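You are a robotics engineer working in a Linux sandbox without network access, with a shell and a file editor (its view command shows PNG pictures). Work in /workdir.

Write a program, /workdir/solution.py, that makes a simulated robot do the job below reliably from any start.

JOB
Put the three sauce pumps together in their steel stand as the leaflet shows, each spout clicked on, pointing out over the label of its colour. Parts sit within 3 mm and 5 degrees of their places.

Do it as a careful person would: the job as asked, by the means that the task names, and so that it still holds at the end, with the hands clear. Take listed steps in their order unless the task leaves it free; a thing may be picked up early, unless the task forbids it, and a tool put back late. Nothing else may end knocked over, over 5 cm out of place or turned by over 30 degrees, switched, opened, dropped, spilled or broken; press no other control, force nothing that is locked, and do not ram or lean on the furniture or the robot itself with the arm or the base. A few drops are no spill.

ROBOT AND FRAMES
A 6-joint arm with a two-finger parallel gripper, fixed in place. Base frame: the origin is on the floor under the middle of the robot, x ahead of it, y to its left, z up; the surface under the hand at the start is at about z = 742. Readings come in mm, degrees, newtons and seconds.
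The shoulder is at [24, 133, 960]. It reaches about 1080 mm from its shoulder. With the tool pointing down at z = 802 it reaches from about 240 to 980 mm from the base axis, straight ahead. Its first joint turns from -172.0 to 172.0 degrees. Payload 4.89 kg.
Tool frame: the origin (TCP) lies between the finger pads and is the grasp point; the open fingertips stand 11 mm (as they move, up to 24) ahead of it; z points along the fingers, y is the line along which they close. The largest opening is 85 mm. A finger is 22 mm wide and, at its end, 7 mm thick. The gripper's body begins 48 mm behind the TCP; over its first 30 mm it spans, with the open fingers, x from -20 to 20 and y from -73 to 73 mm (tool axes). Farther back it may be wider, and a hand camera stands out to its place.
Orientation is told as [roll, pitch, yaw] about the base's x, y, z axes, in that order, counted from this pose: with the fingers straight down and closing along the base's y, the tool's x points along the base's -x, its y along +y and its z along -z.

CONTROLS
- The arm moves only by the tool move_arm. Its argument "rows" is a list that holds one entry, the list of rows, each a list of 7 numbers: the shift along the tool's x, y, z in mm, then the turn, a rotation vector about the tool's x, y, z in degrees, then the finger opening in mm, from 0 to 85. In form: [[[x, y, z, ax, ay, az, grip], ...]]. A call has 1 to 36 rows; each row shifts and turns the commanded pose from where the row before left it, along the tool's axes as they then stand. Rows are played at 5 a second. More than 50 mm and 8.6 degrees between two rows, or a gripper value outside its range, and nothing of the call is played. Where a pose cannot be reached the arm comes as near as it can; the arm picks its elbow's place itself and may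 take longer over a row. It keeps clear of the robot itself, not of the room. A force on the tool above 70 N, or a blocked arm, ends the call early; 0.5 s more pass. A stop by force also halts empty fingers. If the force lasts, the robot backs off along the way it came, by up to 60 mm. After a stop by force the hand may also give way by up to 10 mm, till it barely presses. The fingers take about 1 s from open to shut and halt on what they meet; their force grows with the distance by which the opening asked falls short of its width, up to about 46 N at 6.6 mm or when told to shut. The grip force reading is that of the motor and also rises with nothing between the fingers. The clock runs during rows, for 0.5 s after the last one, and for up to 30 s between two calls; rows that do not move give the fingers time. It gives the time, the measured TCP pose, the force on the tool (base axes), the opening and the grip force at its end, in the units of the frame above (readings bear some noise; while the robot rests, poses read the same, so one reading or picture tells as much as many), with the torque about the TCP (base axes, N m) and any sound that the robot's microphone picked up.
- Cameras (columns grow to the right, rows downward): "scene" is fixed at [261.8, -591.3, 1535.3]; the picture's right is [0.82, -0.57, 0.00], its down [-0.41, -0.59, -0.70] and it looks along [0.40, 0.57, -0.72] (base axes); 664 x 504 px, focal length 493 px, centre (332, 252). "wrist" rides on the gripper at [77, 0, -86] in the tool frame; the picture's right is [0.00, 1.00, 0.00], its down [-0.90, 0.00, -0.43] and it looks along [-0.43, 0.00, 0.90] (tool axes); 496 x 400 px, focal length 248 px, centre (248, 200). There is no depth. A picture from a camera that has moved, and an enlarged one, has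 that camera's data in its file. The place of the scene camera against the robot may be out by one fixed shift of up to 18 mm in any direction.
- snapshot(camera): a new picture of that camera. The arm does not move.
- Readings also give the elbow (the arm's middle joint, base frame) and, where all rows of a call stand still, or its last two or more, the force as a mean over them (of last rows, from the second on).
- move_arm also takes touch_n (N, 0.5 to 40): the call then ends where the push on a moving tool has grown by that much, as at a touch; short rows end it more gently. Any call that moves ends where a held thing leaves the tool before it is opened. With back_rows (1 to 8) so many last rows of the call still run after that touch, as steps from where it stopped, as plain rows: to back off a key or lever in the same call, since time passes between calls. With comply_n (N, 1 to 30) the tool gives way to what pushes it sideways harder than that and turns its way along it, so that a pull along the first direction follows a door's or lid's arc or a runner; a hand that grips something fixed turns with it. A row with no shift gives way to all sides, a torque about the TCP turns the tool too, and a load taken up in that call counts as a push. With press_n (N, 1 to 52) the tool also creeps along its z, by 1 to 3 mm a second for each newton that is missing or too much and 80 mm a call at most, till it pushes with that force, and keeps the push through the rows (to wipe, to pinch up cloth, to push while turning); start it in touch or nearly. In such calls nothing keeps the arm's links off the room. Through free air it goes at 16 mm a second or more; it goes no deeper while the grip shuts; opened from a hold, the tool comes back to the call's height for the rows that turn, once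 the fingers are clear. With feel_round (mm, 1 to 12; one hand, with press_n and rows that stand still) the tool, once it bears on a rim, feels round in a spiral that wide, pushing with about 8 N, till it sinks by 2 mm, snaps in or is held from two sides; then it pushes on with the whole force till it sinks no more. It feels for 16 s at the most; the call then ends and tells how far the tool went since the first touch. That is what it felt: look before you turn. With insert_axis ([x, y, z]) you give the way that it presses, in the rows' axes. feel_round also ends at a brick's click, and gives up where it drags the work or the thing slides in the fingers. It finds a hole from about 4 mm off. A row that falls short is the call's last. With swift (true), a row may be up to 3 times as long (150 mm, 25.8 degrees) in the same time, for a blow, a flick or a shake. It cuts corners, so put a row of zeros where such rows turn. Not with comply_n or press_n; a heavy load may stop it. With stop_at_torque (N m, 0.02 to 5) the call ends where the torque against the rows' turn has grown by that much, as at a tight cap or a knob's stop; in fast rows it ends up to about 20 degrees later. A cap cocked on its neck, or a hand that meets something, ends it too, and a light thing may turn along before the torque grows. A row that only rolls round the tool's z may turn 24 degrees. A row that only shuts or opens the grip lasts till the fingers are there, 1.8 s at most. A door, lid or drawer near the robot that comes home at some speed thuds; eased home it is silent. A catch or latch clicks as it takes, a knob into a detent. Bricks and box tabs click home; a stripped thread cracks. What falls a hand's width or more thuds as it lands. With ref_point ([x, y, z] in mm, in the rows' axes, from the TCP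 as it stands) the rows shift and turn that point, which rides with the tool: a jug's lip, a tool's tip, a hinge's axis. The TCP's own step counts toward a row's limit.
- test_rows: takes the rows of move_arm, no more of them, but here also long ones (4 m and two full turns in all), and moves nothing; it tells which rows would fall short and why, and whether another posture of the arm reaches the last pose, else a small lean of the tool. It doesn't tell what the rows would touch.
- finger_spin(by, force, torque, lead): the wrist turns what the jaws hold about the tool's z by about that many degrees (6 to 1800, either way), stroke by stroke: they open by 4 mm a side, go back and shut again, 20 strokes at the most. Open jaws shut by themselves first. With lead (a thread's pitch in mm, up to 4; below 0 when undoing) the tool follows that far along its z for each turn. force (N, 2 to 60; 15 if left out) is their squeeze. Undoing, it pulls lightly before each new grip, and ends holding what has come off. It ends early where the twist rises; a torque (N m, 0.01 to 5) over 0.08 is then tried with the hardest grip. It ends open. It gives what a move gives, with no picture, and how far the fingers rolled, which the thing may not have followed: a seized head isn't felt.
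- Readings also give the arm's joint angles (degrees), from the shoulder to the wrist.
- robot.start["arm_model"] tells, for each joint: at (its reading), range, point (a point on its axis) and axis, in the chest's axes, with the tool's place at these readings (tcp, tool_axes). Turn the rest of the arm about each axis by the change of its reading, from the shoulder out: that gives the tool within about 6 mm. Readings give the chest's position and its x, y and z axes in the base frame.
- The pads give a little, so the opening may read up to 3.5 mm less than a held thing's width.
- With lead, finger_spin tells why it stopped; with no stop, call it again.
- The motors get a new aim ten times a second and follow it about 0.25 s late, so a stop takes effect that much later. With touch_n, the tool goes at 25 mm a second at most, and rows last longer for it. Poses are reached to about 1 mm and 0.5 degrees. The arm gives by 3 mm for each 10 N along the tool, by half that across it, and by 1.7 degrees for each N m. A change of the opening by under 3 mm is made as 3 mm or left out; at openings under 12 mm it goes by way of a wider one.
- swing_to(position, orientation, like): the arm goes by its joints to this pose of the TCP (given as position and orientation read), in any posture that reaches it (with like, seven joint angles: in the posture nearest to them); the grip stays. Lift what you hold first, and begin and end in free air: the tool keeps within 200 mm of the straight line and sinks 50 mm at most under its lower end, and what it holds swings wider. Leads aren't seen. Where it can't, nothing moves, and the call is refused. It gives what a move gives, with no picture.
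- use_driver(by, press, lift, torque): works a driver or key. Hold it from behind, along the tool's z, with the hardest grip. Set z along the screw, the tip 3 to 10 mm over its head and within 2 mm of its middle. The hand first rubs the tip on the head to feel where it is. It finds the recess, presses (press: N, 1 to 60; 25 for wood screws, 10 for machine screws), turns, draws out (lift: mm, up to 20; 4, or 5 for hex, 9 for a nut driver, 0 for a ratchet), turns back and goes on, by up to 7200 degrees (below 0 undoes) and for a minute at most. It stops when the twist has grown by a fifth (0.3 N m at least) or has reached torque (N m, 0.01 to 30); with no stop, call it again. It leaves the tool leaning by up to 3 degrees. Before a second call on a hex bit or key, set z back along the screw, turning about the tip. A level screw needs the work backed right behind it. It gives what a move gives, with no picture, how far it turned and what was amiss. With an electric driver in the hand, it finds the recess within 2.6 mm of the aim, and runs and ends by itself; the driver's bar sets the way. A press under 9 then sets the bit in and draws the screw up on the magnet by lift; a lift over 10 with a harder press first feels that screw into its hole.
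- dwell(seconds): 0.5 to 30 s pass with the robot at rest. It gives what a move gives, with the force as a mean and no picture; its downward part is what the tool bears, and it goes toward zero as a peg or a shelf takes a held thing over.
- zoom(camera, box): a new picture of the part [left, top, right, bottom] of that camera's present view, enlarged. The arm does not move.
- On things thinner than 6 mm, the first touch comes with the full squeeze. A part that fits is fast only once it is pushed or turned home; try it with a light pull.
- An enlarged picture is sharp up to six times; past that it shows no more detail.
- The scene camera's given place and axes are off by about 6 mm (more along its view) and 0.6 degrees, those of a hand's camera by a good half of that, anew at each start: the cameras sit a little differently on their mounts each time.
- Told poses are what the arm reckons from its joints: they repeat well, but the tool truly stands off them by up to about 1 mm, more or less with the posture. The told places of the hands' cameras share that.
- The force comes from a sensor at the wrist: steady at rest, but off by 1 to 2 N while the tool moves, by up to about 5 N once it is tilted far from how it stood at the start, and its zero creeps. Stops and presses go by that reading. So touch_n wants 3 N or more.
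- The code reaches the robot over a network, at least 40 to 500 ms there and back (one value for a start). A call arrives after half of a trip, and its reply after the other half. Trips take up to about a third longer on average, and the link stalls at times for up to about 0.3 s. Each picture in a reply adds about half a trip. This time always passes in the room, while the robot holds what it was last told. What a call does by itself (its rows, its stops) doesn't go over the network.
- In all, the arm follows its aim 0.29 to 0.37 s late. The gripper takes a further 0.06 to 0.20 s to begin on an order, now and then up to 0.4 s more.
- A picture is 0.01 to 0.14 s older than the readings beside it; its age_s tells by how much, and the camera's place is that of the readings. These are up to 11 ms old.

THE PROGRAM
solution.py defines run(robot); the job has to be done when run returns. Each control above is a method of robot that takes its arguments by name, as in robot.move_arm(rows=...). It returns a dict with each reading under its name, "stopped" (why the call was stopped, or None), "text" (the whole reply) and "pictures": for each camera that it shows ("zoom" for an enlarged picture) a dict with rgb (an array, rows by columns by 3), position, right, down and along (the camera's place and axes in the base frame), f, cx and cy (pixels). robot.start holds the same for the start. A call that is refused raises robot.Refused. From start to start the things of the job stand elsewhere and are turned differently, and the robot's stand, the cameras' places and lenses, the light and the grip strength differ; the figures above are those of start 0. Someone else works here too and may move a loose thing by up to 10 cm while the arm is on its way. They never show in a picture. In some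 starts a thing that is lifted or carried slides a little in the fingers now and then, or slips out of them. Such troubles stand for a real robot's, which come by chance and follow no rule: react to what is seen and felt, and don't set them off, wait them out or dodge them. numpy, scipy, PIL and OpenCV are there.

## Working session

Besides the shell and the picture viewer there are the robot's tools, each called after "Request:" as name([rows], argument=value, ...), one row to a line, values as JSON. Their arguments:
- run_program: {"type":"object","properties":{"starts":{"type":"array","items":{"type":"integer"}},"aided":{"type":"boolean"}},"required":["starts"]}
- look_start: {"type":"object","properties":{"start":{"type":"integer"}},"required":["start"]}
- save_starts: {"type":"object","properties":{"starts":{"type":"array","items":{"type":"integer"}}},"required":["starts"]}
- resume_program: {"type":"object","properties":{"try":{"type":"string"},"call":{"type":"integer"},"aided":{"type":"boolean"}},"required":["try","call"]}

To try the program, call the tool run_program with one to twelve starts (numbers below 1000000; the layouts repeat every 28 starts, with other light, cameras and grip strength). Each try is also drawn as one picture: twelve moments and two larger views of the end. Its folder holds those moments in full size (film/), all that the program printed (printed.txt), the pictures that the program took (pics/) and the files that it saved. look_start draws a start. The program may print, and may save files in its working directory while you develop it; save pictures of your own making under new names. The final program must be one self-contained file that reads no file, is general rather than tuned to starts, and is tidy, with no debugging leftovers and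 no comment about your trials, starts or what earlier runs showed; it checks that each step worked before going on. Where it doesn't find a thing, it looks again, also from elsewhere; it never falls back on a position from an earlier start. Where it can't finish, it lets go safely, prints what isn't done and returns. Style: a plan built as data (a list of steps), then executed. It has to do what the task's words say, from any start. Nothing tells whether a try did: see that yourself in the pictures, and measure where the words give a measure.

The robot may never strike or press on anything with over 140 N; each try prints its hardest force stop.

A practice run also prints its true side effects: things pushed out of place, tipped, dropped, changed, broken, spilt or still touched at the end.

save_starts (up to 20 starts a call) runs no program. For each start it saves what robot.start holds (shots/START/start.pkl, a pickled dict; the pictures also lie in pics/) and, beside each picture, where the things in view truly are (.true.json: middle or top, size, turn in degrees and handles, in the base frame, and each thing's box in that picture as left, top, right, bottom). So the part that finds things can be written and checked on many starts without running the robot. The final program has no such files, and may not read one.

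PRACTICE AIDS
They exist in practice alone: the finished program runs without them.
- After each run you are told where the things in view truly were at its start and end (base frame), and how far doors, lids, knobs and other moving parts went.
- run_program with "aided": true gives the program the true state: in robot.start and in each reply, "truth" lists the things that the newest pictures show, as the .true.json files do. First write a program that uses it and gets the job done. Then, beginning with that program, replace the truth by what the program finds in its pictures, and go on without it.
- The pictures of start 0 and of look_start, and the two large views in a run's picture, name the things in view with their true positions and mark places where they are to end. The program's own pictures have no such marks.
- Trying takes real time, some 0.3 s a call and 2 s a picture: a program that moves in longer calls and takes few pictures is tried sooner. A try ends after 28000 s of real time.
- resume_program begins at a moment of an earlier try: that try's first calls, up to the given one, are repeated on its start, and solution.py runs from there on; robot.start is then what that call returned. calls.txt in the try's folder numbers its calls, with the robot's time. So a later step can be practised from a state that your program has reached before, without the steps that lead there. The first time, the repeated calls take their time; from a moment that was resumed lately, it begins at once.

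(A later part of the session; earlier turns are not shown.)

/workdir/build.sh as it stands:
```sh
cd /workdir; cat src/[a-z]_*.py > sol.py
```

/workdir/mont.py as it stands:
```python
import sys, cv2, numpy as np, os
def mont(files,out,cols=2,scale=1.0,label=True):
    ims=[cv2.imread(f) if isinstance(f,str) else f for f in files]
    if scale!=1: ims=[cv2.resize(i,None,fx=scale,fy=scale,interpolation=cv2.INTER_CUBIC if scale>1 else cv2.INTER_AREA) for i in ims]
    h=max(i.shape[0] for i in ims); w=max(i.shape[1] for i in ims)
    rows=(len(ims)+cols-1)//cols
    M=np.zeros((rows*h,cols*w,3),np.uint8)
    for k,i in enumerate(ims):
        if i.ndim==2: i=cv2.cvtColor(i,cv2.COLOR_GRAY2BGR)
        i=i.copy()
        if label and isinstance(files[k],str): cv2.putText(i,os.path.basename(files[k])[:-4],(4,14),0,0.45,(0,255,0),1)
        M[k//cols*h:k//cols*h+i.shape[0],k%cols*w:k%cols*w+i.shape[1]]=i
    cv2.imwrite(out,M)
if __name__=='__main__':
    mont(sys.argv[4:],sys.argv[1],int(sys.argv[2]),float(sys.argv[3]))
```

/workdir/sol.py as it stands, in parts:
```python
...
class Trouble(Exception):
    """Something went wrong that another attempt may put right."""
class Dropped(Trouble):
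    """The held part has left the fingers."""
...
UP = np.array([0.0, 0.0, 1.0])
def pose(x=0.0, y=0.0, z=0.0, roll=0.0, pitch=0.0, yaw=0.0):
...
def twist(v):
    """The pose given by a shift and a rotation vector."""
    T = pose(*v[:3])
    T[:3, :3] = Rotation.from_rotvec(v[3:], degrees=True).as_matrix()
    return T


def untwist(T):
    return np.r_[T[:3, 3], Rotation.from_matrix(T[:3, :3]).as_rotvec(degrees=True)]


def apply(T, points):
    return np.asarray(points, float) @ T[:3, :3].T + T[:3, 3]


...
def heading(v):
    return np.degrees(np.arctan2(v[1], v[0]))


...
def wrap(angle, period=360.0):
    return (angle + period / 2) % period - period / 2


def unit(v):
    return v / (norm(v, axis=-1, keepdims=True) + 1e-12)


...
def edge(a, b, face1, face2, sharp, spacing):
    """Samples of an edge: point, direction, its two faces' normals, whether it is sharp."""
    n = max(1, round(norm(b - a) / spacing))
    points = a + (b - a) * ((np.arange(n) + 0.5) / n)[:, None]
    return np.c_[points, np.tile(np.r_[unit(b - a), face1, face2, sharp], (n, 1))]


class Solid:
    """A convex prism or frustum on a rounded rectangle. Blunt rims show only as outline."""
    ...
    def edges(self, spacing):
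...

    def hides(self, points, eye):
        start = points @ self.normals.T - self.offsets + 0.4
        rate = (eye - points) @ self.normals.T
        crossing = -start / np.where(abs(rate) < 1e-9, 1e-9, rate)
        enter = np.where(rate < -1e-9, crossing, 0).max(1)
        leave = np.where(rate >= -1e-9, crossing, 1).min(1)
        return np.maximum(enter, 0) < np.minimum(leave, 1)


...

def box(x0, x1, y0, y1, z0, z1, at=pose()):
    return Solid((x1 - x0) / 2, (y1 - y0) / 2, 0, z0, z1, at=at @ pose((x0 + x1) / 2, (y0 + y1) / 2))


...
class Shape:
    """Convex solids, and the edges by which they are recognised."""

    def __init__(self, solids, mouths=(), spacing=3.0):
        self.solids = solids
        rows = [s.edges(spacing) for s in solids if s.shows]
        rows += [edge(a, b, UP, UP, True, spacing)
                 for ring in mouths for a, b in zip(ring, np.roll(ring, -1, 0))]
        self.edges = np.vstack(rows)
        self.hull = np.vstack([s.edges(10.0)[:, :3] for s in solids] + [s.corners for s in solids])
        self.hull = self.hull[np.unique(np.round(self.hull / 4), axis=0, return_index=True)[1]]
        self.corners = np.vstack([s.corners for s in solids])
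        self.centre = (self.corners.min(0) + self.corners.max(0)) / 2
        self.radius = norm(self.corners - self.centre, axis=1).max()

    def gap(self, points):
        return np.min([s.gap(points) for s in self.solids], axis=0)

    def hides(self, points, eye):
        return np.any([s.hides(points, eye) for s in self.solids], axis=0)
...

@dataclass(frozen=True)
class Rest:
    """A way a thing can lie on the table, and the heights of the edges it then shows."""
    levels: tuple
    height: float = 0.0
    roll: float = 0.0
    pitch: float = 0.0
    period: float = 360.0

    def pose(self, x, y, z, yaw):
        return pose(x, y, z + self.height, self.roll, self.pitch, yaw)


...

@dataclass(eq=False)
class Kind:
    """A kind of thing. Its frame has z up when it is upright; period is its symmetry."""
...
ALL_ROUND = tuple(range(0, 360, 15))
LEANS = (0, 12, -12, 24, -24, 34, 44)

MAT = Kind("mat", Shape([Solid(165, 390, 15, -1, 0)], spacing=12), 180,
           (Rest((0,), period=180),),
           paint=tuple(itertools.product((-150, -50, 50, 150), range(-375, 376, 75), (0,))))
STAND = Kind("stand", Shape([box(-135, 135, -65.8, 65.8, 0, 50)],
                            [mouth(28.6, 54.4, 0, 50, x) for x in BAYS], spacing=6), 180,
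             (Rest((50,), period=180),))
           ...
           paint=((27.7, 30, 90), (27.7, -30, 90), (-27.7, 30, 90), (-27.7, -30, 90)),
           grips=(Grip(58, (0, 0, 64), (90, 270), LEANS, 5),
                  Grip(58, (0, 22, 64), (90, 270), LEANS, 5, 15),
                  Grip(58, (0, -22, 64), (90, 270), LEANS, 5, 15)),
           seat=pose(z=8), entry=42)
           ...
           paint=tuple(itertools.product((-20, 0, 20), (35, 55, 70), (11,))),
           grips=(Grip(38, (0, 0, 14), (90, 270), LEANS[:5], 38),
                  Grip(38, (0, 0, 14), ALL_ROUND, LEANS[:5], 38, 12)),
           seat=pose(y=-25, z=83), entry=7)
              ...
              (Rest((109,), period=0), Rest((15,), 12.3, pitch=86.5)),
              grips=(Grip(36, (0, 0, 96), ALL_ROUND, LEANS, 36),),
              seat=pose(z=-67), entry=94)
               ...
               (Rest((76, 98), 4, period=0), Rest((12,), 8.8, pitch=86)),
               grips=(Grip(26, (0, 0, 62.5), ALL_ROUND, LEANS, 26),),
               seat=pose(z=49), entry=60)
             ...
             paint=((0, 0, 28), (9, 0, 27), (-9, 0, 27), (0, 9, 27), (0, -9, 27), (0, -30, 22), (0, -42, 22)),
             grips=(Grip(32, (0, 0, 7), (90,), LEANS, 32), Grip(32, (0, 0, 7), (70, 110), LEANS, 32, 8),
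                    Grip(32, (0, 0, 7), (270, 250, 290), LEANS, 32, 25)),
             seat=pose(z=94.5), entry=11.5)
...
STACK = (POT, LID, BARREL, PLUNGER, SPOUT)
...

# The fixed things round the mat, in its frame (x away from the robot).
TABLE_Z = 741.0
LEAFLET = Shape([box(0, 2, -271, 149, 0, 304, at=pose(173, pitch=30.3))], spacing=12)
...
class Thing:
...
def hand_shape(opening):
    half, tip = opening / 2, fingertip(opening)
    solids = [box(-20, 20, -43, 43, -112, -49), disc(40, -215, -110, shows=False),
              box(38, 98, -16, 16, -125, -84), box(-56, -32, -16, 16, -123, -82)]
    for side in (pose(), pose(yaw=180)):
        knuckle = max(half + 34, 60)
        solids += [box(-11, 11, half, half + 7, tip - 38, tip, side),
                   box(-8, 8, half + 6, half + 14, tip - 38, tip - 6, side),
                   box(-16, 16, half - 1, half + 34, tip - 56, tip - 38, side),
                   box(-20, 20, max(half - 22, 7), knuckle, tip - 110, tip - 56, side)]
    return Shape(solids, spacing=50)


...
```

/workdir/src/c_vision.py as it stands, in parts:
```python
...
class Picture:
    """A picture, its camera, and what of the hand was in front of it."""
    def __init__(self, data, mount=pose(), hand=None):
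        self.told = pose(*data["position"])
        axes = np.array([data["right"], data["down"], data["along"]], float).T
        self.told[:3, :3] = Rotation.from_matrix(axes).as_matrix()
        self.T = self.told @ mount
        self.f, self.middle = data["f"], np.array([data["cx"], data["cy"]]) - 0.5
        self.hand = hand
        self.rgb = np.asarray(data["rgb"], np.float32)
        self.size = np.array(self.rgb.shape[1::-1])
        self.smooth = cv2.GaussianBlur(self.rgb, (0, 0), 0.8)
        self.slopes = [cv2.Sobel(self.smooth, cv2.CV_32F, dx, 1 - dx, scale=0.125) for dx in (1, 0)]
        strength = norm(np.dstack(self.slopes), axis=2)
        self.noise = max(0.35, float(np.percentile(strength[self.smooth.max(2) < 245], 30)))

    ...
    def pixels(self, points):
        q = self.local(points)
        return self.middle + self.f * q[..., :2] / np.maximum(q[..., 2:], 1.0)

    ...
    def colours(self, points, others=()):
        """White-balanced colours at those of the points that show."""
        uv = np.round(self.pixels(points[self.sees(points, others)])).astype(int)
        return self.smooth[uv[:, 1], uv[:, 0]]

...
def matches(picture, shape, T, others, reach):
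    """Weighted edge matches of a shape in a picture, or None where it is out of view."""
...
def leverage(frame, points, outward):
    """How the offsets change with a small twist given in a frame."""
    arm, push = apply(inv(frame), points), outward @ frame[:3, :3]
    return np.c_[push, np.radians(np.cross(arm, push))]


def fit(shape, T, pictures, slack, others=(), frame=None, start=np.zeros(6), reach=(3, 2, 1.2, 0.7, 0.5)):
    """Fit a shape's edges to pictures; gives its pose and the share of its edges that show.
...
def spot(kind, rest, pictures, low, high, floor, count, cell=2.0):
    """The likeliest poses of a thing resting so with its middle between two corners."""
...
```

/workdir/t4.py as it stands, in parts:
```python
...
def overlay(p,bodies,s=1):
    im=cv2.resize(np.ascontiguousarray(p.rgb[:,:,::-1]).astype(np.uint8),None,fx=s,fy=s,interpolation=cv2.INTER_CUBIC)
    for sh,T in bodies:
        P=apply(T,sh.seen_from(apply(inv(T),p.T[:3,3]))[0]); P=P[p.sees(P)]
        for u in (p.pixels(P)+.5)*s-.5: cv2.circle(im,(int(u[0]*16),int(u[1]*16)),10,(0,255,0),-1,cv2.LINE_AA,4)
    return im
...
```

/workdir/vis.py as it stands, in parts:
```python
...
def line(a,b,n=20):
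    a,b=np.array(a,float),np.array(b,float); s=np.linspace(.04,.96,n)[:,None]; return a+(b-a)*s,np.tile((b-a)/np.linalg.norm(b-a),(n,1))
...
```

```bash
cd /workdir; python3 - <<'E'
import re
s=open('src/b_shapes.py').read()
s=s.replace('''    def __init__(self, solids, mouths=(), spacing=3.0):
        self.solids = solids
        rows = [s.edges(spacing) for s in solids if s.shows]''','''    def __init__(self, solids, mouths=(), spacing=3.0, mesh=6.0):
        self.solids = solids
        rows = [s.edges(spacing) for s in solids if s.shows]''')
s=s.replace('''        self.hull = np.vstack([s.edges(10.0)[:, :3] for s in solids] + [s.corners for s in solids])
        self.hull = self.hull[np.unique(np.round(self.hull / 4), axis=0, return_index=True)[1]]
        self.corners = np.vstack([s.corners for s in solids])
        self.centre = (self.corners.min(0) + self.corners.max(0)) / 2
''','''        self.corners = np.vstack([s.corners for s in solids])
        hull = np.vstack([self.corners] + [s.edges(mesh)[:, :3] for s in solids])
        self.hull = hull[np.unique(np.round(hull / 4), axis=0, return_index=True)[1]]
        self.low, self.high = self.corners.min(0), self.corners.max(0)
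        self.centre = (self.low + self.high) / 2
''')
s=s.replace('''    def hides(self, points, eye):
        return np.any(''','''    def nearest(self, points, limit):
        near = points[((points > self.low - limit) & (points < self.high + limit)).all(1)]
        return min(limit, self.gap(near).min()) if len(near) else limit

    def hides(self, points, eye):
        return np.any(''')
a=s.index('@dataclass(frozen=True)\nclass Grip'); b=s.index('@dataclass(eq=False)\nclass Kind')
s=s[:a]+'''@dataclass(frozen=True)
class Grip:
    """A place where the pads can hold a part. The fingertips stay above the height floor."""
    width: float
    at: tuple
    floor: float
    turns: tuple
    leans: tuple
    cost: float = 0.0


'''+s[b:]
s=s.replace('''          grips=(Grip(58, (0, 0, 64), (90, 270), LEANS, 5),
                  Grip(58, (0, 22, 64), (90, 270), LEANS, 5, 15),
                  Grip(58, (0, -22, 64), (90, 270), LEANS, 5, 15)),''','''          grips=(Grip(58, (0, 0, 71), 0, (90, 270), LEANS),
                  Grip(58, (0, 25, 71), 0, (90, 270), LEANS, 15),
                  Grip(58, (0, -25, 71), 0, (90, 270), LEANS, 15)),''')
s=s.replace('''(Grip(38, (0, 0, 14), (90, 270), LEANS[:5], 38),
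                  Grip(38, (0, 0, 14), ALL_ROUND, LEANS[:5], 38, 12))''','''(Grip(38, (0, 0, 20), 13.5, (90, 270), LEANS),
                  Grip(38, (0, 0, 20), 13.5, ALL_ROUND, LEANS, 12))''')
s=s.replace('Grip(36, (0, 0, 96), ALL_ROUND, LEANS, 36)','Grip(36, (0, 0, 102), 96, ALL_ROUND, LEANS)')
s=s.replace('Grip(26, (0, 0, 62.5), ALL_ROUND, LEANS, 26)','Grip(26, (0, 0, 67), 62.5, ALL_ROUND, LEANS)')
s=s.replace('''(Grip(32, (0, 0, 7), (90,), LEANS, 32), Grip(32, (0, 0, 7), (70, 110), LEANS, 32, 8),
                    Grip(32, (0, 0, 7), (270, 250, 290), LEANS, 32, 25))''','''(Grip(32, (0, 0, 12), 5, (90,), LEANS), Grip(32, (0, 0, 12), 5, (70, 110), LEANS, 8),
                    Grip(32, (0, 0, 12), 5, (270, 250, 290), LEANS, 25))''')
s=s.replace('LEANS = (0, 12, -12, 24, -24, 34, 44)','LEANS = (0, 12, -12, 24, -24, 34, -34, 45, -45)')
a=s.index('# The fixed things round the mat'); b=s.index('@dataclass(eq=False)\nclass Thing')
s=s[:a]+'''LEAFLET = Kind("leaflet", Shape([box(0, 2, -210, 210, 0, 304, at=pose(pitch=30.3)),
                                 box(0, 160, -210, 210, 0, 6, shows=False),
                                 box(95, 160, -210, 210, 0, 160, shows=False)], spacing=12, mesh=15), 360, ())

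# The walls and the neighbouring work place, in the mat's frame (x away from the robot).
ROOM = Shape([box(368, 500, -1200, 700, -50, 1200), box(-440, 500, 548, 700, -50, 1200),
              box(-150, 150, -1200, -400, 0, 20), box(-150, 170, -1200, -640, 0, 80),
              box(0, 200, -1200, -530, 0, 304, at=pose(165, pitch=30.3))], spacing=500, mesh=25)
BENCH_LOW, BENCH_HIGH = np.array([-420.0, -520.0]), np.array([350.0, 530.0])
TABLE_Z = 741.0


'''+s[b:]
s=s.replace('''def box(x0, x1, y0, y1, z0, z1, at=pose()):
    return Solid((x1 - x0) / 2, (y1 - y0) / 2, 0, z0, z1, at=at @ pose((x0 + x1) / 2, (y0 + y1) / 2))''','''def box(x0, x1, y0, y1, z0, z1, at=pose(), **options):
    middle = pose((x0 + x1) / 2, (y0 + y1) / 2)
    return Solid((x1 - x0) / 2, (y1 - y0) / 2, 0, z0, z1, at=at @ middle, **options)''')
s=s.replace('return Shape(solids, spacing=50)','return Shape(solids, spacing=50, mesh=8)')
open('src/b_shapes.py','w').write(s)

s=open('src/c_vision.py').read()
s=s.replace('''        self.T = self.told @ mount
''','''        self.T = self.told @ mount
''')
s=s.replace('"""White-balanced colours at those','"""The colours at those')
s+='''

def find_mat(pictures, cell=8.0):
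    """The pose of the blue mat, or None."""
    x, y = np.meshgrid(np.arange(-300, 1500, cell), np.arange(-1300, 1300, cell))
    points = np.dstack([x, y, np.full_like(x, TABLE_Z)])
    votes, views = 0.0, 0.0
    for p in pictures:
        tint = np.log((p.smooth[..., 2] + 4) / (p.smooth[..., 0] + 4))
        blue = (tint > np.percentile(tint, 30) + 0.27) & (p.smooth[..., 2] < 1.3 * np.percentile(p.smooth, 70))
        uv = p.pixels(points).astype(np.float32)
        votes = votes + cv2.remap(np.float32(blue), uv, None, cv2.INTER_LINEAR)
        views = views + cv2.remap(np.ones(blue.shape, np.float32), uv, None, cv2.INTER_LINEAR)
    blue = np.float32(np.minimum(2 * votes / np.maximum(views, 1), 1) * (np.hypot(x, y) < 1200))
    near = np.dstack([*np.meshgrid(*[np.arange(-60, 61) * cell] * 2), np.full((121, 121), -0.5)])
    found = []
    for yaw in np.arange(-90, 90, 2.0):
        gap = MAT.shape.gap(apply(pose(yaw=-yaw), near.reshape(-1, 3))).reshape(121, 121)
        match = cv2.filter2D(blue, -1, np.float32(2.0 * (gap < 0) - (gap < 50)))
        _, score, _, (u, v) = cv2.minMaxLoc(match)
        found.append((score / (gap < 0).sum(), x[v, u], y[v, u], yaw))
    share, x, y, yaw = max(found)
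    if share < 0.25:
        return None
    T = pose(x, y, TABLE_Z, yaw=heading([x, y]) + wrap(yaw - heading([x, y]), 180))
    return fit(MAT.shape, T, pictures, [15, 15, 0.5, 0.1, 0.1, 2], reach=(10, 7, 5, 3, 2))[0]


def find_leaflet(pictures, mat):
    """The leaflet stands somewhere along the mat's far edge."""
    fits = [fit(LEAFLET.shape, mat @ pose(173, y), pictures, [20, 30, 1, 0.1, 0.1, 3], reach=(16, 10, 6, 3, 2))
            for y in range(-120, 61, 30)]
    return Thing(LEAFLET, *max(fits, key=lambda f: f[1]))


def calibrate(pictures, stand):
    """Fit the stand and the wrist camera's mounting error together; gives both."""
    stiffness = 1 / np.square([3, 3, 3, 0.5, 0.5, 0.5, 10, 10, 0.7, 0.5, 0.5, 3])
    frame, v = stand @ pose(z=50), np.zeros(12)
    for reach in (5, 4, 3, 2, 1.2, 0.8, 0.5, 0.5, 0.5):
        H, g = np.diag(stiffness), stiffness * v
        now = frame @ twist(v[6:]) @ pose(z=-50)
        for picture in pictures:
            picture.T = picture.told @ twist(v[:6])
            found = matches(picture, STAND.shape, now, (), reach)
            if found:
                points, offset, outward, weight, _ = found
                J = np.c_[-leverage(picture.T, points, outward), leverage(frame, points, outward)]
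                H, g = H + J.T @ (J * weight[:, None]), g + J.T @ (offset * weight)
        v -= np.linalg.solve(H, g)
    return twist(v[:6]), frame @ twist(v[6:]) @ pose(z=-50)
'''
open('src/c_vision.py','w').write(s)
E
cat > src/d_arm.py <<'E'


# ---------------------------------------------------------------- the arm

DOWN = pose(pitch=180)
CAMERA = pose(77, 0, -86) @ pose(pitch=-25.5) @ pose(yaw=90)
SHOULDER = np.array([60.0, 0.0, 960.0])
UPPER_ARM, FOREARM, SIDESTEP, WRIST, FLANGE = 425.0, 392.0, 134.0, 100.0, 242.0
ROOMY = 20.0


@dataclass
class Posture:
    bearing: float
    roll: float
    span: float
    links: np.ndarray


def posture(T):
    """How the arm stands for a tool pose, or None where it can't."""
    centre = T[:3, 3] - FLANGE * T[:3, 2]
    radius = norm((centre - SHOULDER)[:2])
    if radius < 270 or T[2, 2] > -0.3:
        return None
    bearing = heading(centre - SHOULDER) - np.degrees(np.arcsin(SIDESTEP / radius))
    left = pose(yaw=bearing)[:3, 1]
    outward = unit(np.cross(T[:3, 2], left))
    wrist = centre - WRIST * outward - SIDESTEP * left
    span, roll = norm(wrist - SHOULDER), heading([-outward @ T[:3, 0], outward @ T[:3, 1]])
    if not 260 < span < UPPER_ARM + FOREARM - 6 or abs(roll) > 168:
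        return None
    ahead = (wrist - SHOULDER) / span
    along = (span ** 2 + UPPER_ARM ** 2 - FOREARM ** 2) / (2 * span)
    elbow = SHOULDER + along * ahead + np.sqrt(UPPER_ARM ** 2 - along ** 2) * np.cross(ahead, left)
    corner = wrist + SIDESTEP * left
    links = np.vstack([np.linspace(elbow, wrist, 6), wrist - 20 * left, (wrist + corner) / 2, corner, centre])
    return Posture(bearing, roll, span, links)


def clearance(movers, obstacles, limit=ROOMY):
    """The least distance between two groups of bodies, up to limit."""
    for (a, Ta), (b, Tb) in itertools.product(movers, obstacles):
        relative = inv(Tb) @ Ta
        if b.nearest(apply(relative, [a.centre]), a.radius + limit) < a.radius + limit:
            limit = b.nearest(apply(relative, a.hull), limit)
            limit = a.nearest(apply(inv(relative), b.hull), limit)
    return limit


def room_for(T, opening, obstacles, load=None):
    """The clearance of arm, hand and load at a tool pose; below 0 where the arm can't be."""
    arm = posture(T)
    if arm is None:
        return -100.0
    movers = [(hand_shape(opening), T)] + ([(load[0], T @ load[1])] if load else [])
    least = min(shape.nearest(apply(inv(at), arm.links), 65 + ROOMY) for shape, at in obstacles) - 65
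    return clearance(movers, obstacles, least)


def between(A, B, step, turn=8.0):
    """Poses along the straight way from A to B, turning the way round that the wrist allows."""
    yaw_a, yaw_b = heading(A[:, 1]), heading(B[:, 1])
    a, b = posture(A), posture(B)
    expected = (b.bearing - b.roll) - (a.bearing - a.roll) if a and b else 0.0
    swing = expected + wrap(yaw_b - yaw_a - expected)
    lean = untwist(inv(A) @ pose(yaw=-swing) @ B)[3:]
    n = int(max(norm(B[:3, 3] - A[:3, 3]) / step, (abs(swing) + norm(lean)) / turn)) + 1
    poses = []
    for s in np.arange(1, n + 1) / n:
        poses.append(pose(yaw=s * swing) @ A @ twist(np.r_[0, 0, 0, s * lean]))
        poses[-1][:3, 3] = (1 - s) * A[:3, 3] + s * B[:3, 3]
    return poses


def overhead(T, z, inward):
    """T lifted to the height z, and drawn toward the base by inward or as far as reach demands."""
    toward = unit((SHOULDER - T[:3, 3]) * [1, 1, 0])
    for d in range(inward, inward + 300, 15):
        lifted = pose(*(d * toward + (z - T[2, 3]) * UP)) @ T
        if posture(lifted):
            break
    return lifted


def route(start, goal, opening, obstacles, load=None):
    """Waypoints of a clear way to goal, or None."""
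    @lru_cache(maxsize=None)
    def room(key):
        return room_for(np.frombuffer(key).reshape(4, 4), opening, obstacles, load)

    def clear(A, B, need):
        return all(room(T.tobytes()) >= need for T in between(A, B, 15.0 if need < ROOMY - 2 else 30.0))

    at_start, at_goal = room(start.tobytes()) - 1, room(goal.tobytes()) - 1
    if at_goal < 0:
        return None
    far = norm(goal[:3, 3] - start[:3, 3]) > 60
    if clear(start, goal, max(min(at_start, at_goal), (ROOMY - 1) * far)):
        return [goal]
    for rise, inward in sorted(itertools.product(range(0, 330, 30), (0, 70, 160)), key=sum):
        z = max(start[2, 3], goal[2, 3]) + rise
        a, b = overhead(start, z, inward), overhead(goal, z, inward)
        if (min(room(a.tobytes()), room(b.tobytes())) >= ROOMY - 1 and clear(a, b, ROOMY - 1)
                and clear(start, a, min(at_start, 4)) and clear(b, goal, min(at_goal, 4))):
            return [a, b, goal]
    return None


def looking_at(point, distance, yaw, slant):
    """The tool pose from which the wrist camera looks at a point, slant degrees off the plumb."""
    return pose(*point, yaw=yaw) @ pose(pitch=-slant) @ DOWN @ pose(z=-distance, yaw=90) @ inv(CAMERA)


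class Arm:
    """The robot's controls, by poses."""

    def __init__(self, robot):
        self.robot, self.mount, self.grip, self.heard = robot, pose(), 85, ""
        self.note(robot.start)

    def note(self, reply):
        self.T = pose(*reply["position"], *reply["orientation"]) @ DOWN
        self.opening, self.force = reply["opening"], np.array(reply["ft_force"])
        self.stopped = reply["stopped"]
        self.heard += "".join(line for line in reply["text"].splitlines() if line.startswith("heard"))

    def play(self, rows, **options):
        for first in range(0, len(rows), 36):
            self.note(self.robot.move_arm(rows=[[[*map(float, row), float(self.grip)]
                                                 for row in rows[first:first + 36]]], **options))
            if self.stopped and "left the tool" in self.stopped:
                raise Dropped("the part slipped out of the fingers")
            if self.stopped:
                return False
        return True

    def move(self, *waypoints, step=45.0, **options):
        """Go through the waypoints; tells whether the arm got there without being stopped."""
        poses = [self.T]
        for goal in waypoints:
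            poses += between(poses[-1], goal, step)
        poses += [poses[-1]] * 2
        return self.play([untwist(inv(a) @ b) for a, b in zip(poses, poses[1:])], **options)

    def fingers(self, opening):
        self.grip = int(np.clip(opening, 0, 85))
        self.play([np.zeros(6)])

    def picture(self):
        data = self.robot.snapshot(camera="wrist")["pictures"]["wrist"]
        return Picture(data, self.mount, (hand_shape(round(self.opening)), self.T))

    def scene(self):
        return Picture(self.robot.snapshot(camera="scene")["pictures"]["scene"])
E
sh build.sh; python3 - <<'E'
import sys; sys.path.insert(0,'/workdir')
from sol import *
import pickle,time
np.set_printoptions(suppress=True,precision=2,linewidth=180)
for s in (0,9,15):
    d=pickle.load(open(f'/workdir/shots/{s}/start.pkl','rb'))
    T=pose(*d['position'],*d['orientation'])@DOWN; p=posture(T)
    print(p.bearing,p.roll,p.links[0],d['joint angles'],d['elbow'])
    print(untwist(inv(T@CAMERA)@Picture(d['pictures']['wrist']).told))
print(looking_at([600,0,741],300,0,25.5))
print(len(hand_shape(50).hull),len(ROOM.hull),len(LEAFLET.shape.hull),[len(k.shape.hull) for k in STACK])
E
```

```text
15.011970448929809 15.011970448929805 [  22.82   -9.97 1383.25] [15.0, -5.2, 0.0, 108.7, 103.5, 90.0, 15.0] [21.0, -2.9, 1382.9]
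[-0.6   0.32  0.26  0.04 -0.03  0.05]
-11.692869497844827 -11.692869497844827 [ 123.84  -13.21 1379.97] [-11.7, 8.8, 0.0, 89.4, 98.2, 90.0, -11.7] [124.8, -5.9, 1379.8]
[ 0.4  -0.03  0.54  0.02  0.04  0.1 ]
-62.095871621431385 -62.19600818042988 [  87.41  -51.75 1380.95] [-62.1, 8.0, 0.0, 97.6, 105.6, 90.1, -62.2] [93.8, -49.0, 1381.0]
[-0.62  0.03  0.05  0.01  0.06 -0.07]
[[ -1.     0.     0.   547.85]
 [ -0.     1.    -0.     0.  ]
 [ -0.    -0.    -1.   925.78]
 [  0.     0.     0.     1.  ]]
1166 1387 430 [316, 376, 532, 408, 317]
```

```bash
cd /workdir; cat > src/e_bench.py <<'E'


# ---------------------------------------------------------------- the bench

TABLE = Shape([box(-1500, 1500, -1500, 1500, -50, -4)], spacing=3000, mesh=3000), pose(z=TABLE_Z)
CLUTTER = Shape([box(-420, 370, -560, 550, 0, 200)], spacing=500, mesh=50)


class Bench:
    """What stands where, and the looking that keeps it up to date."""

    def __init__(self, arm):
        self.arm, self.mat, self.fixed, self.things = arm, None, [], []

    def bodies(self, *without):
        return self.fixed + [t.body for t in self.things if t not in without]

    def travel(self, goal, held=None, hold=None):
        """Go to a tool pose by a clear way; tells whether there is one."""
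        load = (held.kind.shape, hold) if held else None
        way = route(self.arm.T, goal, round(self.arm.opening), self.bodies(held), load)
        if way and not self.arm.move(*way):
            raise Trouble("the arm was stopped on its way")
        return bool(way)

    def view(self, point, distance, turn=0.0, slants=(10, 25, 40, 55)):
        """A list with the wrist picture of a point, from the first place that the arm can get to."""
        for farther, aside, slant in itertools.product((0, 60), (0, 30, -30), slants):
            T = looking_at(point, distance + farther, heading(point) - 12 + turn + aside, slant)
            if room_for(T, round(self.arm.opening), self.bodies()) >= ROOMY - 1 and self.travel(T):
                return [self.arm.picture()]
        return []

    def sweep(self, shift=(0, 0)):
        """Pictures of the whole bench."""
        spots = [(-170, y) for y in (-300, -80, 140, 340)] + [(130, y) for y in (350, 140, -100, -330)]
        return [picture for xy in spots
                for picture in self.view(apply(self.mat, [*np.add(xy, shift), 0]), 400)]

    def first_look(self):
        self.mat = find_mat([self.arm.scene()])
        self.fixed = [TABLE, (ROOM, self.mat), (CLUTTER, self.mat)]
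        self.fixed += [(LEAFLET.shape, self.mat @ pose(173, y)) for y in (-160, 100)]
        pictures = self.sweep()
        self.mat = find_mat(pictures)
        self.fixed = [TABLE, (ROOM, self.mat), find_leaflet(pictures, self.mat).body]
        return pictures
E
python3 - <<'E'
s=open('/workdir/src/c_vision.py').read()
s=s.replace("(np.hypot(x, y) < 1200))","(np.hypot(x, y) < 1150))")
open('/workdir/src/c_vision.py','w').write(s)
E
cat > rec.py <<'E'
import pickle, cv2, glob, numpy as np
def strip(r):
    if not isinstance(r,dict): return r
    r=dict(r)
    if 'pictures' in r: r['pictures']={k:{a:b for a,b in v.items() if a!='rgb'} for k,v in r['pictures'].items()}
    return r
class Recorder:
    def __init__(s,robot):
        s.robot=robot; s.start=robot.start; s.Refused=robot.Refused; s.log=[('start',{},strip(robot.start))]; s.truth=robot.start.get('truth')
    def __getattr__(s,name):
        def call(**kw):
            r=getattr(s.robot,name)(**kw); s.log.append((name,kw,strip(r)))
            if isinstance(r,dict) and r.get('truth'): s.truth=r['truth']
            return r
        return call
    def save(s): pickle.dump(s.log,open('log.pkl','wb'))
def load(folder):
    log=pickle.load(open(folder+'/log.pkl','rb'))
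    for i,(n,kw,r) in enumerate(log):
        for k,v in r.get('pictures',{}).items():
            im=cv2.imread(f'{folder}/pics/{i:03d}_{k}.png')
            if im is not None: v['rgb']=im[:,:,::-1]
    return log
E
cat > solution.py <<'E'
import sys; sys.path.insert(0,'/workdir')
from sol import *
from rec import Recorder
def run(robot):
    robot=Recorder(robot)
    try:
        arm=Arm(robot); b=Bench(arm)
        P=b.first_look()
        print(len(P),b.mat[:3,3].round(),untwist(inv(b.mat)@b.fixed[2][1]).round(1))
        lo,hi=b.mat[:2,3]-450,b.mat[:2,3]+450
        C=[fit(STAND.shape,T,P,[8,8,1,.3,.3,3],reach=(6,4,3,2)) for T,_ in spot(STAND,STAND.rests[0],P,lo,hi,TABLE_Z,3,4.0)]
        T,f=max(C,key=lambda c:c[1]); print([round(c[1],2) for c in C],T[:3,3].round(1))
        b.fixed.append((Shape([box(-420, 370, -560, 550, 0, 115)], spacing=500, mesh=50),b.mat))
        V=[]
        for turn,slant in ((-135,10),(-45,35),(45,10),(135,35)):
            V+=b.view(apply(T,[0,0,40]),280,turn,(slant,20))
        m,T=calibrate(V,T); print(len(V),untwist(m).round(2),untwist(T).round(2))
    finally: robot.save()
E
sh build.sh
```

```text
(no output)
```

Request:
run_program(starts=[0,13], aided=true)

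```text
start 0: the program ran to its end; ended at 42 s after 25 calls; force stops 0; side effects: none; picture: runs/010_start0/film.png
truly, at the start (base frame, mm): sauce pump stand middle [559.0, 18.0, 766.0], turned -86.0 degrees; sauce pot middle [713.0, 74.0, 786.0], turned 150.0 degrees; pump lid middle [545.0, 210.0, 755.0], turned -92.0 degrees; pump barrel middle [856.0, -281.0, 794.0], turned 102.0 degrees; pump plunger middle [613.0, -276.0, 798.0], turned -90.0 degrees; sauce pot middle [689.0, 261.0, 786.0], turned 132.0 degrees; pump lid middle [461.0, 306.0, 755.0], turned -85.0 degrees; pump barrel middle [741.0, -48.0, 796.0], turned 132.0 degrees; pump plunger middle [675.0, -276.0, 798.0], turned -90.0 degrees; sauce pot middle [694.0, 452.0, 786.0], turned -100.0 degrees; pump lid middle [521.0, 464.0, 755.0], turned -18.0 degrees; pump barrel middle [816.0, -362.0, 794.0], turned -49.0 degrees; pump plunger middle [737.0, -276.0, 798.0], turned -90.0 degrees; red spout middle [428.0, -130.0, 754.0], turned -146.0 degrees; yellow spout middle [381.0, -271.0, 754.0], turned -104.0 degrees; brown spout middle [402.0, 32.0, 754.0], turned -121.0 degrees
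truly, at the end (base frame, mm): sauce pump stand middle [559.0, 18.0, 766.0], turned -86.0 degrees; sauce pot middle [713.0, 74.0, 786.0], turned 150.0 degrees; pump lid middle [545.0, 210.0, 755.0], turned -92.0 degrees; pump barrel middle [856.0, -281.0, 794.0], turned 102.0 degrees; pump plunger middle [613.0, -276.0, 798.0], turned -90.0 degrees; sauce pot middle [689.0, 261.0, 786.0], turned 132.0 degrees; pump lid middle [461.0, 306.0, 755.0], turned -85.0 degrees; pump barrel middle [741.0, -48.0, 796.0], turned 132.0 degrees; pump plunger middle [675.0, -276.0, 798.0], turned -90.0 degrees; sauce pot middle [694.0, 452.0, 786.0], turned -100.0 degrees; pump lid middle [521.0, 464.0, 755.0], turned -18.0 degrees; pump barrel middle [816.0, -362.0, 794.0], turned -49.0 degrees; pump plunger middle [737.0, -276.0, 798.0], turned -90.0 degrees; red spout middle [428.0, -130.0, 754.0], turned -146.0 degrees; yellow spout middle [381.0, -271.0, 754.0], turned -104.0 degrees; brown spout middle [402.0, 32.0, 754.0], turned -121.0 degrees
8 [620.  52. 741.] [ 173. -120.    0.    0.    0.    0.]
[np.float64(0.0), np.float64(0.0), np.float64(0.0)] [ 170. -398.  741.]
4 [0. 0. 0. 0. 0. 0.] [ 170. -398.  741.    0.    0.    0.]

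start 13: the program ran to its end; ended at 48 s after 25 calls; force stops 0; side effects: none; picture: runs/010_start13/film.png
truly, at the start (base frame, mm): sauce pump stand middle [441.0, -86.0, 766.0], turned -176.0 degrees; sauce pot middle [693.0, -63.0, 786.0], turned 172.0 degrees; pump lid middle [570.0, 127.0, 755.0], turned 110.0 degrees; pump barrel middle [650.0, -213.0, 796.0], turned -149.0 degrees; pump plunger middle [598.0, -401.0, 798.0], turned -89.0 degrees; sauce pot middle [744.0, 229.0, 786.0], turned -119.0 degrees; pump lid middle [358.0, 127.0, 753.0], turned 75.0 degrees; pump barrel middle [568.0, -253.0, 796.0], turned -74.0 degrees; pump plunger middle [660.0, -399.0, 798.0], turned -89.0 degrees; sauce pot middle [729.0, 349.0, 786.0], turned 114.0 degrees; pump lid middle [421.0, 251.0, 754.0], turned -107.0 degrees; pump barrel middle [621.0, 7.0, 796.0], turned 174.0 degrees; pump plunger middle [722.0, -398.0, 798.0], turned -89.0 degrees; red spout middle [509.0, -348.0, 755.0], turned -97.0 degrees; yellow spout middle [468.0, -415.0, 755.0], turned -91.0 degrees; brown spout middle [492.0, -227.0, 755.0], turned -30.0 degrees
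truly, at the end (base frame, mm): sauce pump stand middle [441.0, -86.0, 766.0], turned -176.0 degrees; sauce pot middle [693.0, -63.0, 786.0], turned 172.0 degrees; pump lid middle [570.0, 127.0, 755.0], turned 110.0 degrees; pump barrel middle [650.0, -213.0, 796.0], turned -149.0 degrees; pump plunger middle [598.0, -401.0, 798.0], turned -89.0 degrees; sauce pot middle [744.0, 229.0, 786.0], turned -119.0 degrees; pump lid middle [358.0, 127.0, 753.0], turned 75.0 degrees; pump barrel middle [568.0, -253.0, 796.0], turned -74.0 degrees; pump plunger middle [660.0, -399.0, 798.0], turned -89.0 degrees; sauce pot middle [729.0, 349.0, 786.0], turned 114.0 degrees; pump lid middle [421.0, 251.0, 754.0], turned -107.0 degrees; pump barrel middle [621.0, 7.0, 796.0], turned 174.0 degrees; pump plunger middle [722.0, -398.0, 798.0], turned -89.0 degrees; red spout middle [509.0, -348.0, 755.0], turned -97.0 degrees; yellow spout middle [468.0, -415.0, 755.0], turned -91.0 degrees; brown spout middle [492.0, -227.0, 755.0], turned -30.0 degrees
8 [620. -36. 741.] [ 173. -120.    0.    0.    0.    0.]
[np.float64(0.0), np.float64(0.0), np.float64(0.0)] [ 170. -486.  741.]
4 [0. 0. 0. 0. 0. 0.] [ 170. -486.  741.    0.    0.    0.]
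```

```bash
cd /workdir; python3 - <<'E'
s=open('src/b_shapes.py').read()
s=s.replace("for s in self.solids], axis=0)\n\n    def seen_from","for s in self.solids if s.shows], axis=0)\n\n    def seen_from")
s=s.replace("box(38, 98, -16, 16, -125, -84), box(-56, -32, -16, 16, -123, -82)]","box(38, 98, -16, 16, -125, -84, shows=False),\n              box(-56, -32, -16, 16, -123, -82, shows=False)]")
open('src/b_shapes.py','w').write(s)
E
sh build.sh; cat > t5.py <<'E'
from sol import *
from rec import load
from t4 import overlay
from mont import mont
import sys,time
def pics(log,mount=pose()):
    out=[]
    for n,kw,r in log[1:]:
        if 'position' in r: T=pose(*r['position'],*r['orientation'])@DOWN; op=r['opening']
        if n=='snapshot' and kw['camera']=='wrist': out.append(Picture(r['pictures']['wrist'],mount,(hand_shape(round(op)),T)))
    return out
if __name__=='__main__':
    log=load(sys.argv[1]); P=pics(log)[:8]
    print(log[3][2].keys())
    for p in P: print(untwist(inv(p.hand[1]@CAMERA)@p.told),p.noise)
    mat=find_mat(P); L=find_leaflet(P,mat); print(mat[:3,3],untwist(inv(mat)@L.T),L.score)
    lo,hi=mat[:2,3]-450,mat[:2,3]+450; t=time.time()
    S=spot(STAND,STAND.rests[0],P,lo,hi,TABLE_Z,3,4.0); print([s[1] for s in S],time.time()-t)
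    C=[fit(STAND.shape,T,P,[8,8,1,.3,.3,3],reach=(6,4,3,2)) for T,_ in S]
    T,f=max(C,key=lambda c:c[1]); print([round(c[1],2) for c in C],T[:3,3].round(1))
    mont([overlay(p,[(MAT.shape,mat),L.body,(STAND.shape,T)]) for p in P],'tmp/a.png',4)
E
python3 t5.py runs/010_start13
```

```text
[ WARN:0@0.293] global loadsave.cpp:275 findDecoder imread_('runs/010_start13/pics/005_wrist.png'): can't open/read file: check file path/integrity
[ WARN:0@0.293] global loadsave.cpp:275 findDecoder imread_('runs/010_start13/pics/007_wrist.png'): can't open/read file: check file path/integrity
[ WARN:0@0.293] global loadsave.cpp:275 findDecoder imread_('runs/010_start13/pics/009_wrist.png'): can't open/read file: check file path/integrity
[ WARN:0@0.305] global loadsave.cpp:275 findDecoder imread_('runs/010_start13/pics/015_wrist.png'): can't open/read file: check file path/integrity
[ WARN:0@0.305] global loadsave.cpp:275 findDecoder imread_('runs/010_start13/pics/017_wrist.png'): can't open/read file: check file path/integrity
[ WARN:0@0.305] global loadsave.cpp:275 findDecoder imread_('runs/010_start13/pics/019_wrist.png'): can't open/read file: check file path/integrity
[ WARN:0@0.312] global loadsave.cpp:275 findDecoder imread_('runs/010_start13/pics/023_wrist.png'): can't open/read file: check file path/integrity
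[ WARN:0@0.312] global loadsave.cpp:275 findDecoder imread_('runs/010_start13/pics/025_wrist.png'): can't open/read file: check file path/integrity
Traceback (most recent call last):
  File "/workdir/t5.py", line 13, in <module>
    log=load(sys.argv[1]); P=pics(log)[:8]
                             ~~~~^^^^^
  File "/workdir/t5.py", line 10, in pics
    if n=='snapshot' and kw['camera']=='wrist': out.append(Picture(r['pictures']['wrist'],mount,(hand_shape(round(op)),T)))
                                                           ~~~~~~~^^^^^^^^^^^^^^^^^^^^^^^^^^^^^^^^^^^^^^^^^^^^^^^^^^^^^^^^
  File "/workdir/sol.py", line 345, in __init__
    self.rgb = np.asarray(data["rgb"], np.float32)
                          ~~~~^^^^^^^
KeyError: 'rgb'
```

View /workdir/tmp/a.png

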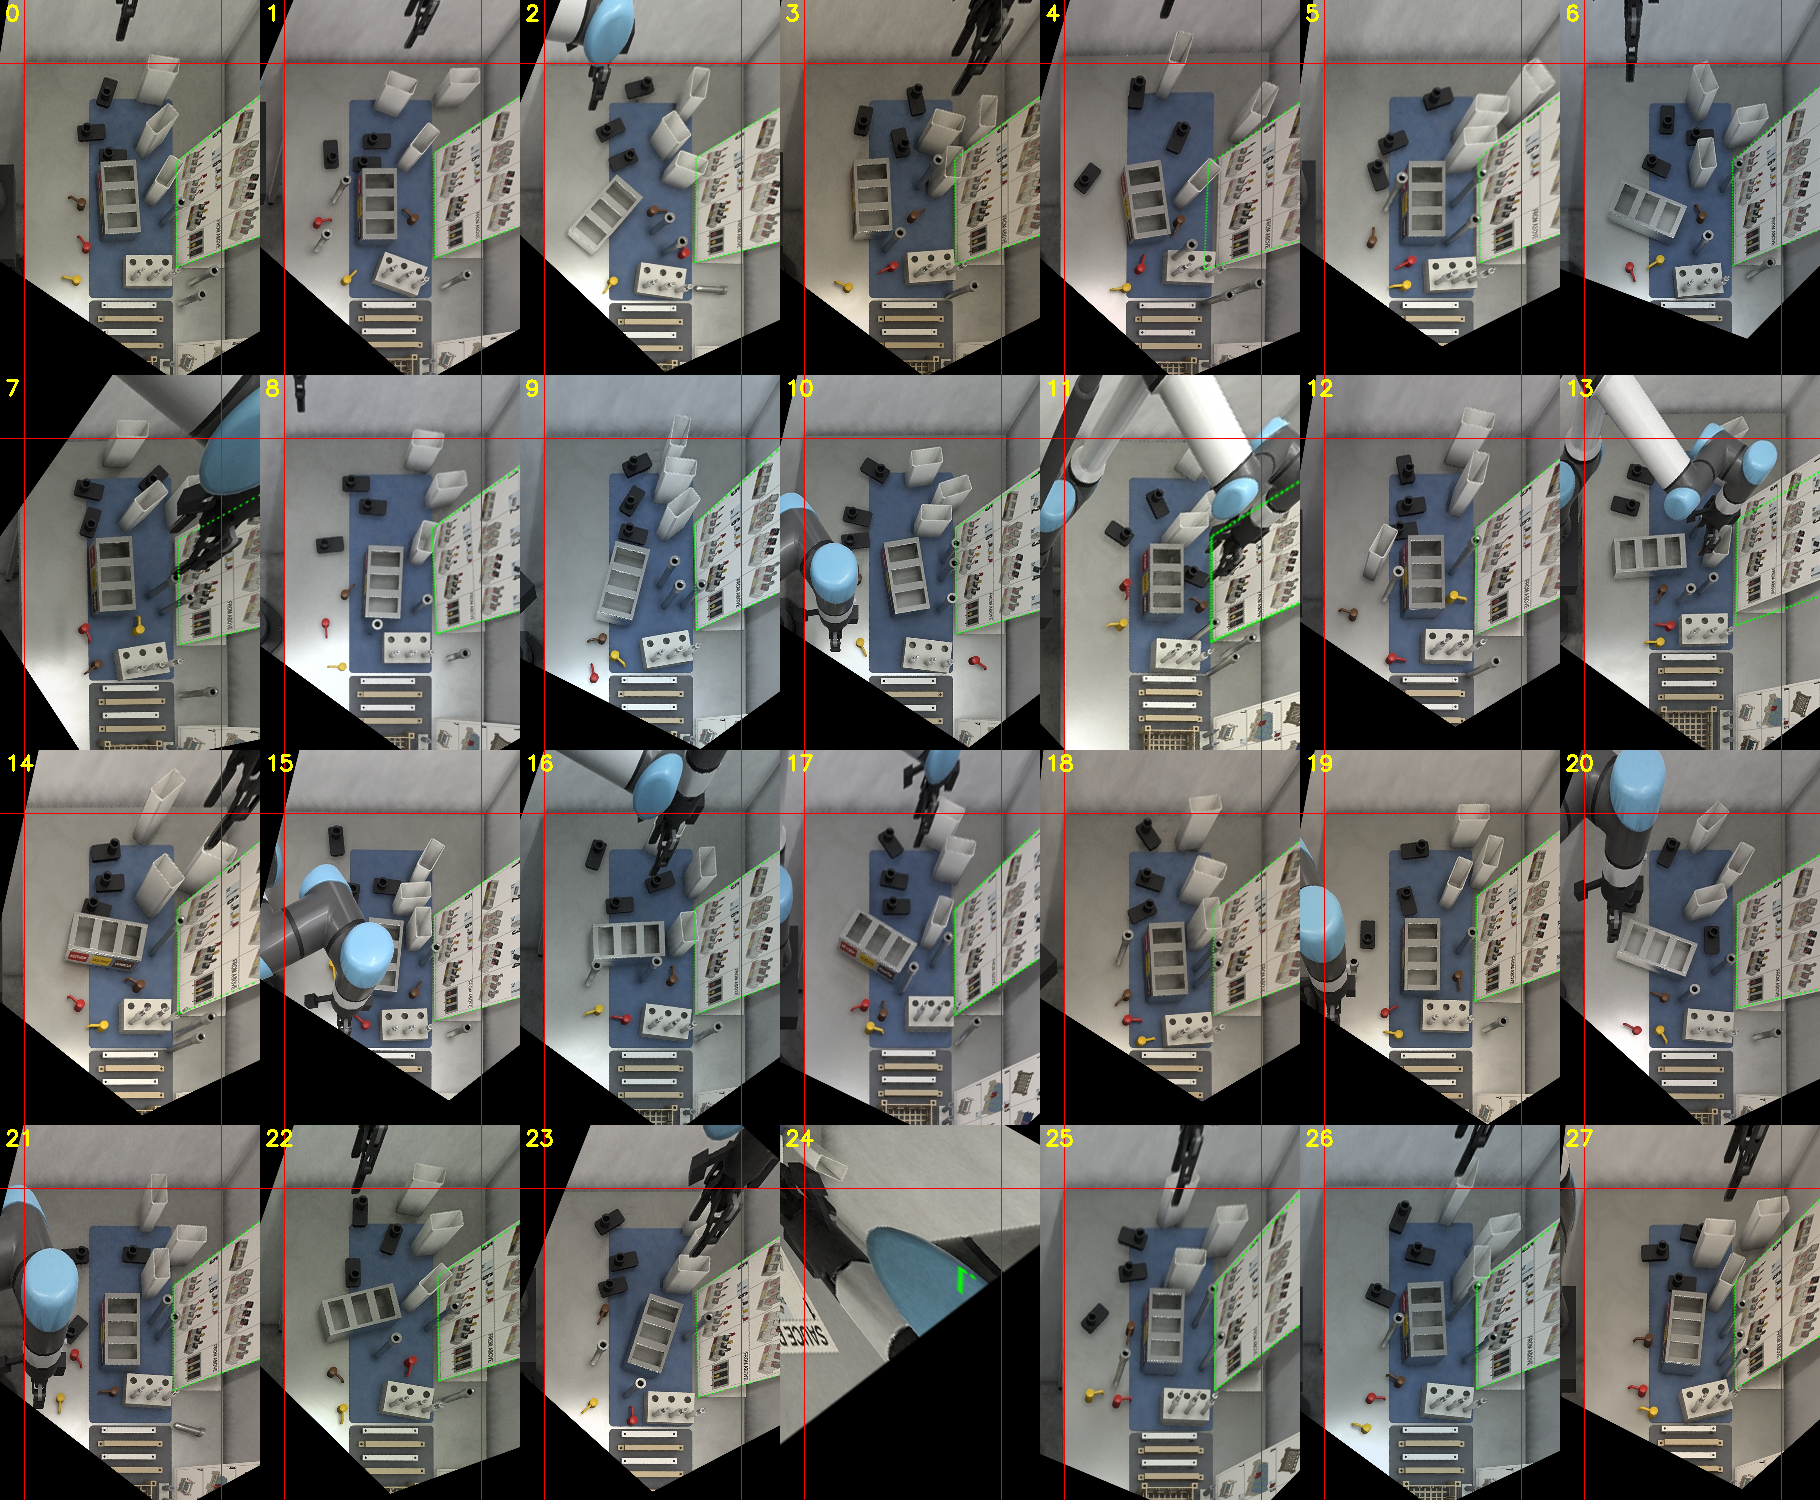

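```bash
cd /workdir; ls runs/010_start13/pics | grep png | tr '\n' ' '; ls runs/010_start13; cat runs/010_start13/calls.txt | head -12
```

```text
000_scene.png 000_wrist.png 001_scene.png 003_wrist.png 006_wrist.png 008_wrist.png 011_wrist.png 013_wrist.png 016_wrist.png 018_wrist.png 021_wrist.png 024_wrist.png 026_wrist.png 029_wrist.png 032_wrist.png calls.txt
film
film.png
log.pkl
pics
printed.txt
solution.py
1 0.2 s snapshot
2 4.1 s move_arm
3 4.4 s snapshot
4 6.9 s move_arm
5 7.2 s snapshot
6 9.7 s move_arm
7 10.1 s snapshot
8 12.6 s move_arm
9 12.9 s snapshot
10 15.8 s move_arm
11 16.1 s snapshot
12 18.7 s move_arm
```

```bash
cd /workdir; python3 - <<'E'
s=open('rec.py').read()
a=s.index('def load')
s=s[:a]+'''def load(folder):
    log=pickle.load(open(folder+'/log.pkl','rb'))
    files={k:sorted(glob.glob(f'{folder}/pics/*_{k}.png'),key=lambda f:int(f.split('/')[-1].split('_')[0])) for k in ('wrist','scene','zoom')}
    for i,(n,kw,r) in enumerate(log):
        for k,v in r.get('pictures',{}).items():
            if files[k]: v['file']=files[k].pop(0); v['rgb']=cv2.imread(v['file'])[:,:,::-1]
    return log
'''
open('rec.py','w').write(s)
E
python3 t5.py runs/010_start13 && python3 -c "
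import cv2; im=cv2.imread('/workdir/tmp/a.png'); print(im.shape)"
```

```text
dict_keys(['stopped', 'text', 'taken', 'truth', 'pictures'])
[ 0.2  -0.13 -0.06 -0.07  0.05 -0.05] 1.5076727867126465
[ 0.25  0.38 -0.09 -0.1   0.09 -0.07] 1.6053365468978882
[ 0.44  0.27  0.39 -0.13  0.03 -0.09] 1.3598804473876953
[ 0.23  0.45  0.57 -0.08 -0.04 -0.1 ] 1.3364444971084595
[ 0.44  0.43 -0.   -0.16 -0.07 -0.12] 1.3434569835662842
[ 0.52  0.35  0.29 -0.1   0.03 -0.02] 1.3822003602981567
[ 0.45  0.1  -0.12 -0.11  0.08 -0.02] 1.5535337924957275
[ 0.46  0.08  0.15 -0.13  0.05 -0.08] 1.505836009979248
[620.1  -37.07 742.05] [164.81 -33.02  -0.01   0.02   0.01   0.03] 0.5760535178860055
[0.5741006731987, 0.38895493745803833, 0.36662963032722473] 0.5160222053527832
[np.float64(0.59), np.float64(0.43), np.float64(0.34)] [441.3 -83.  743.4]
(800, 1984, 3)
```

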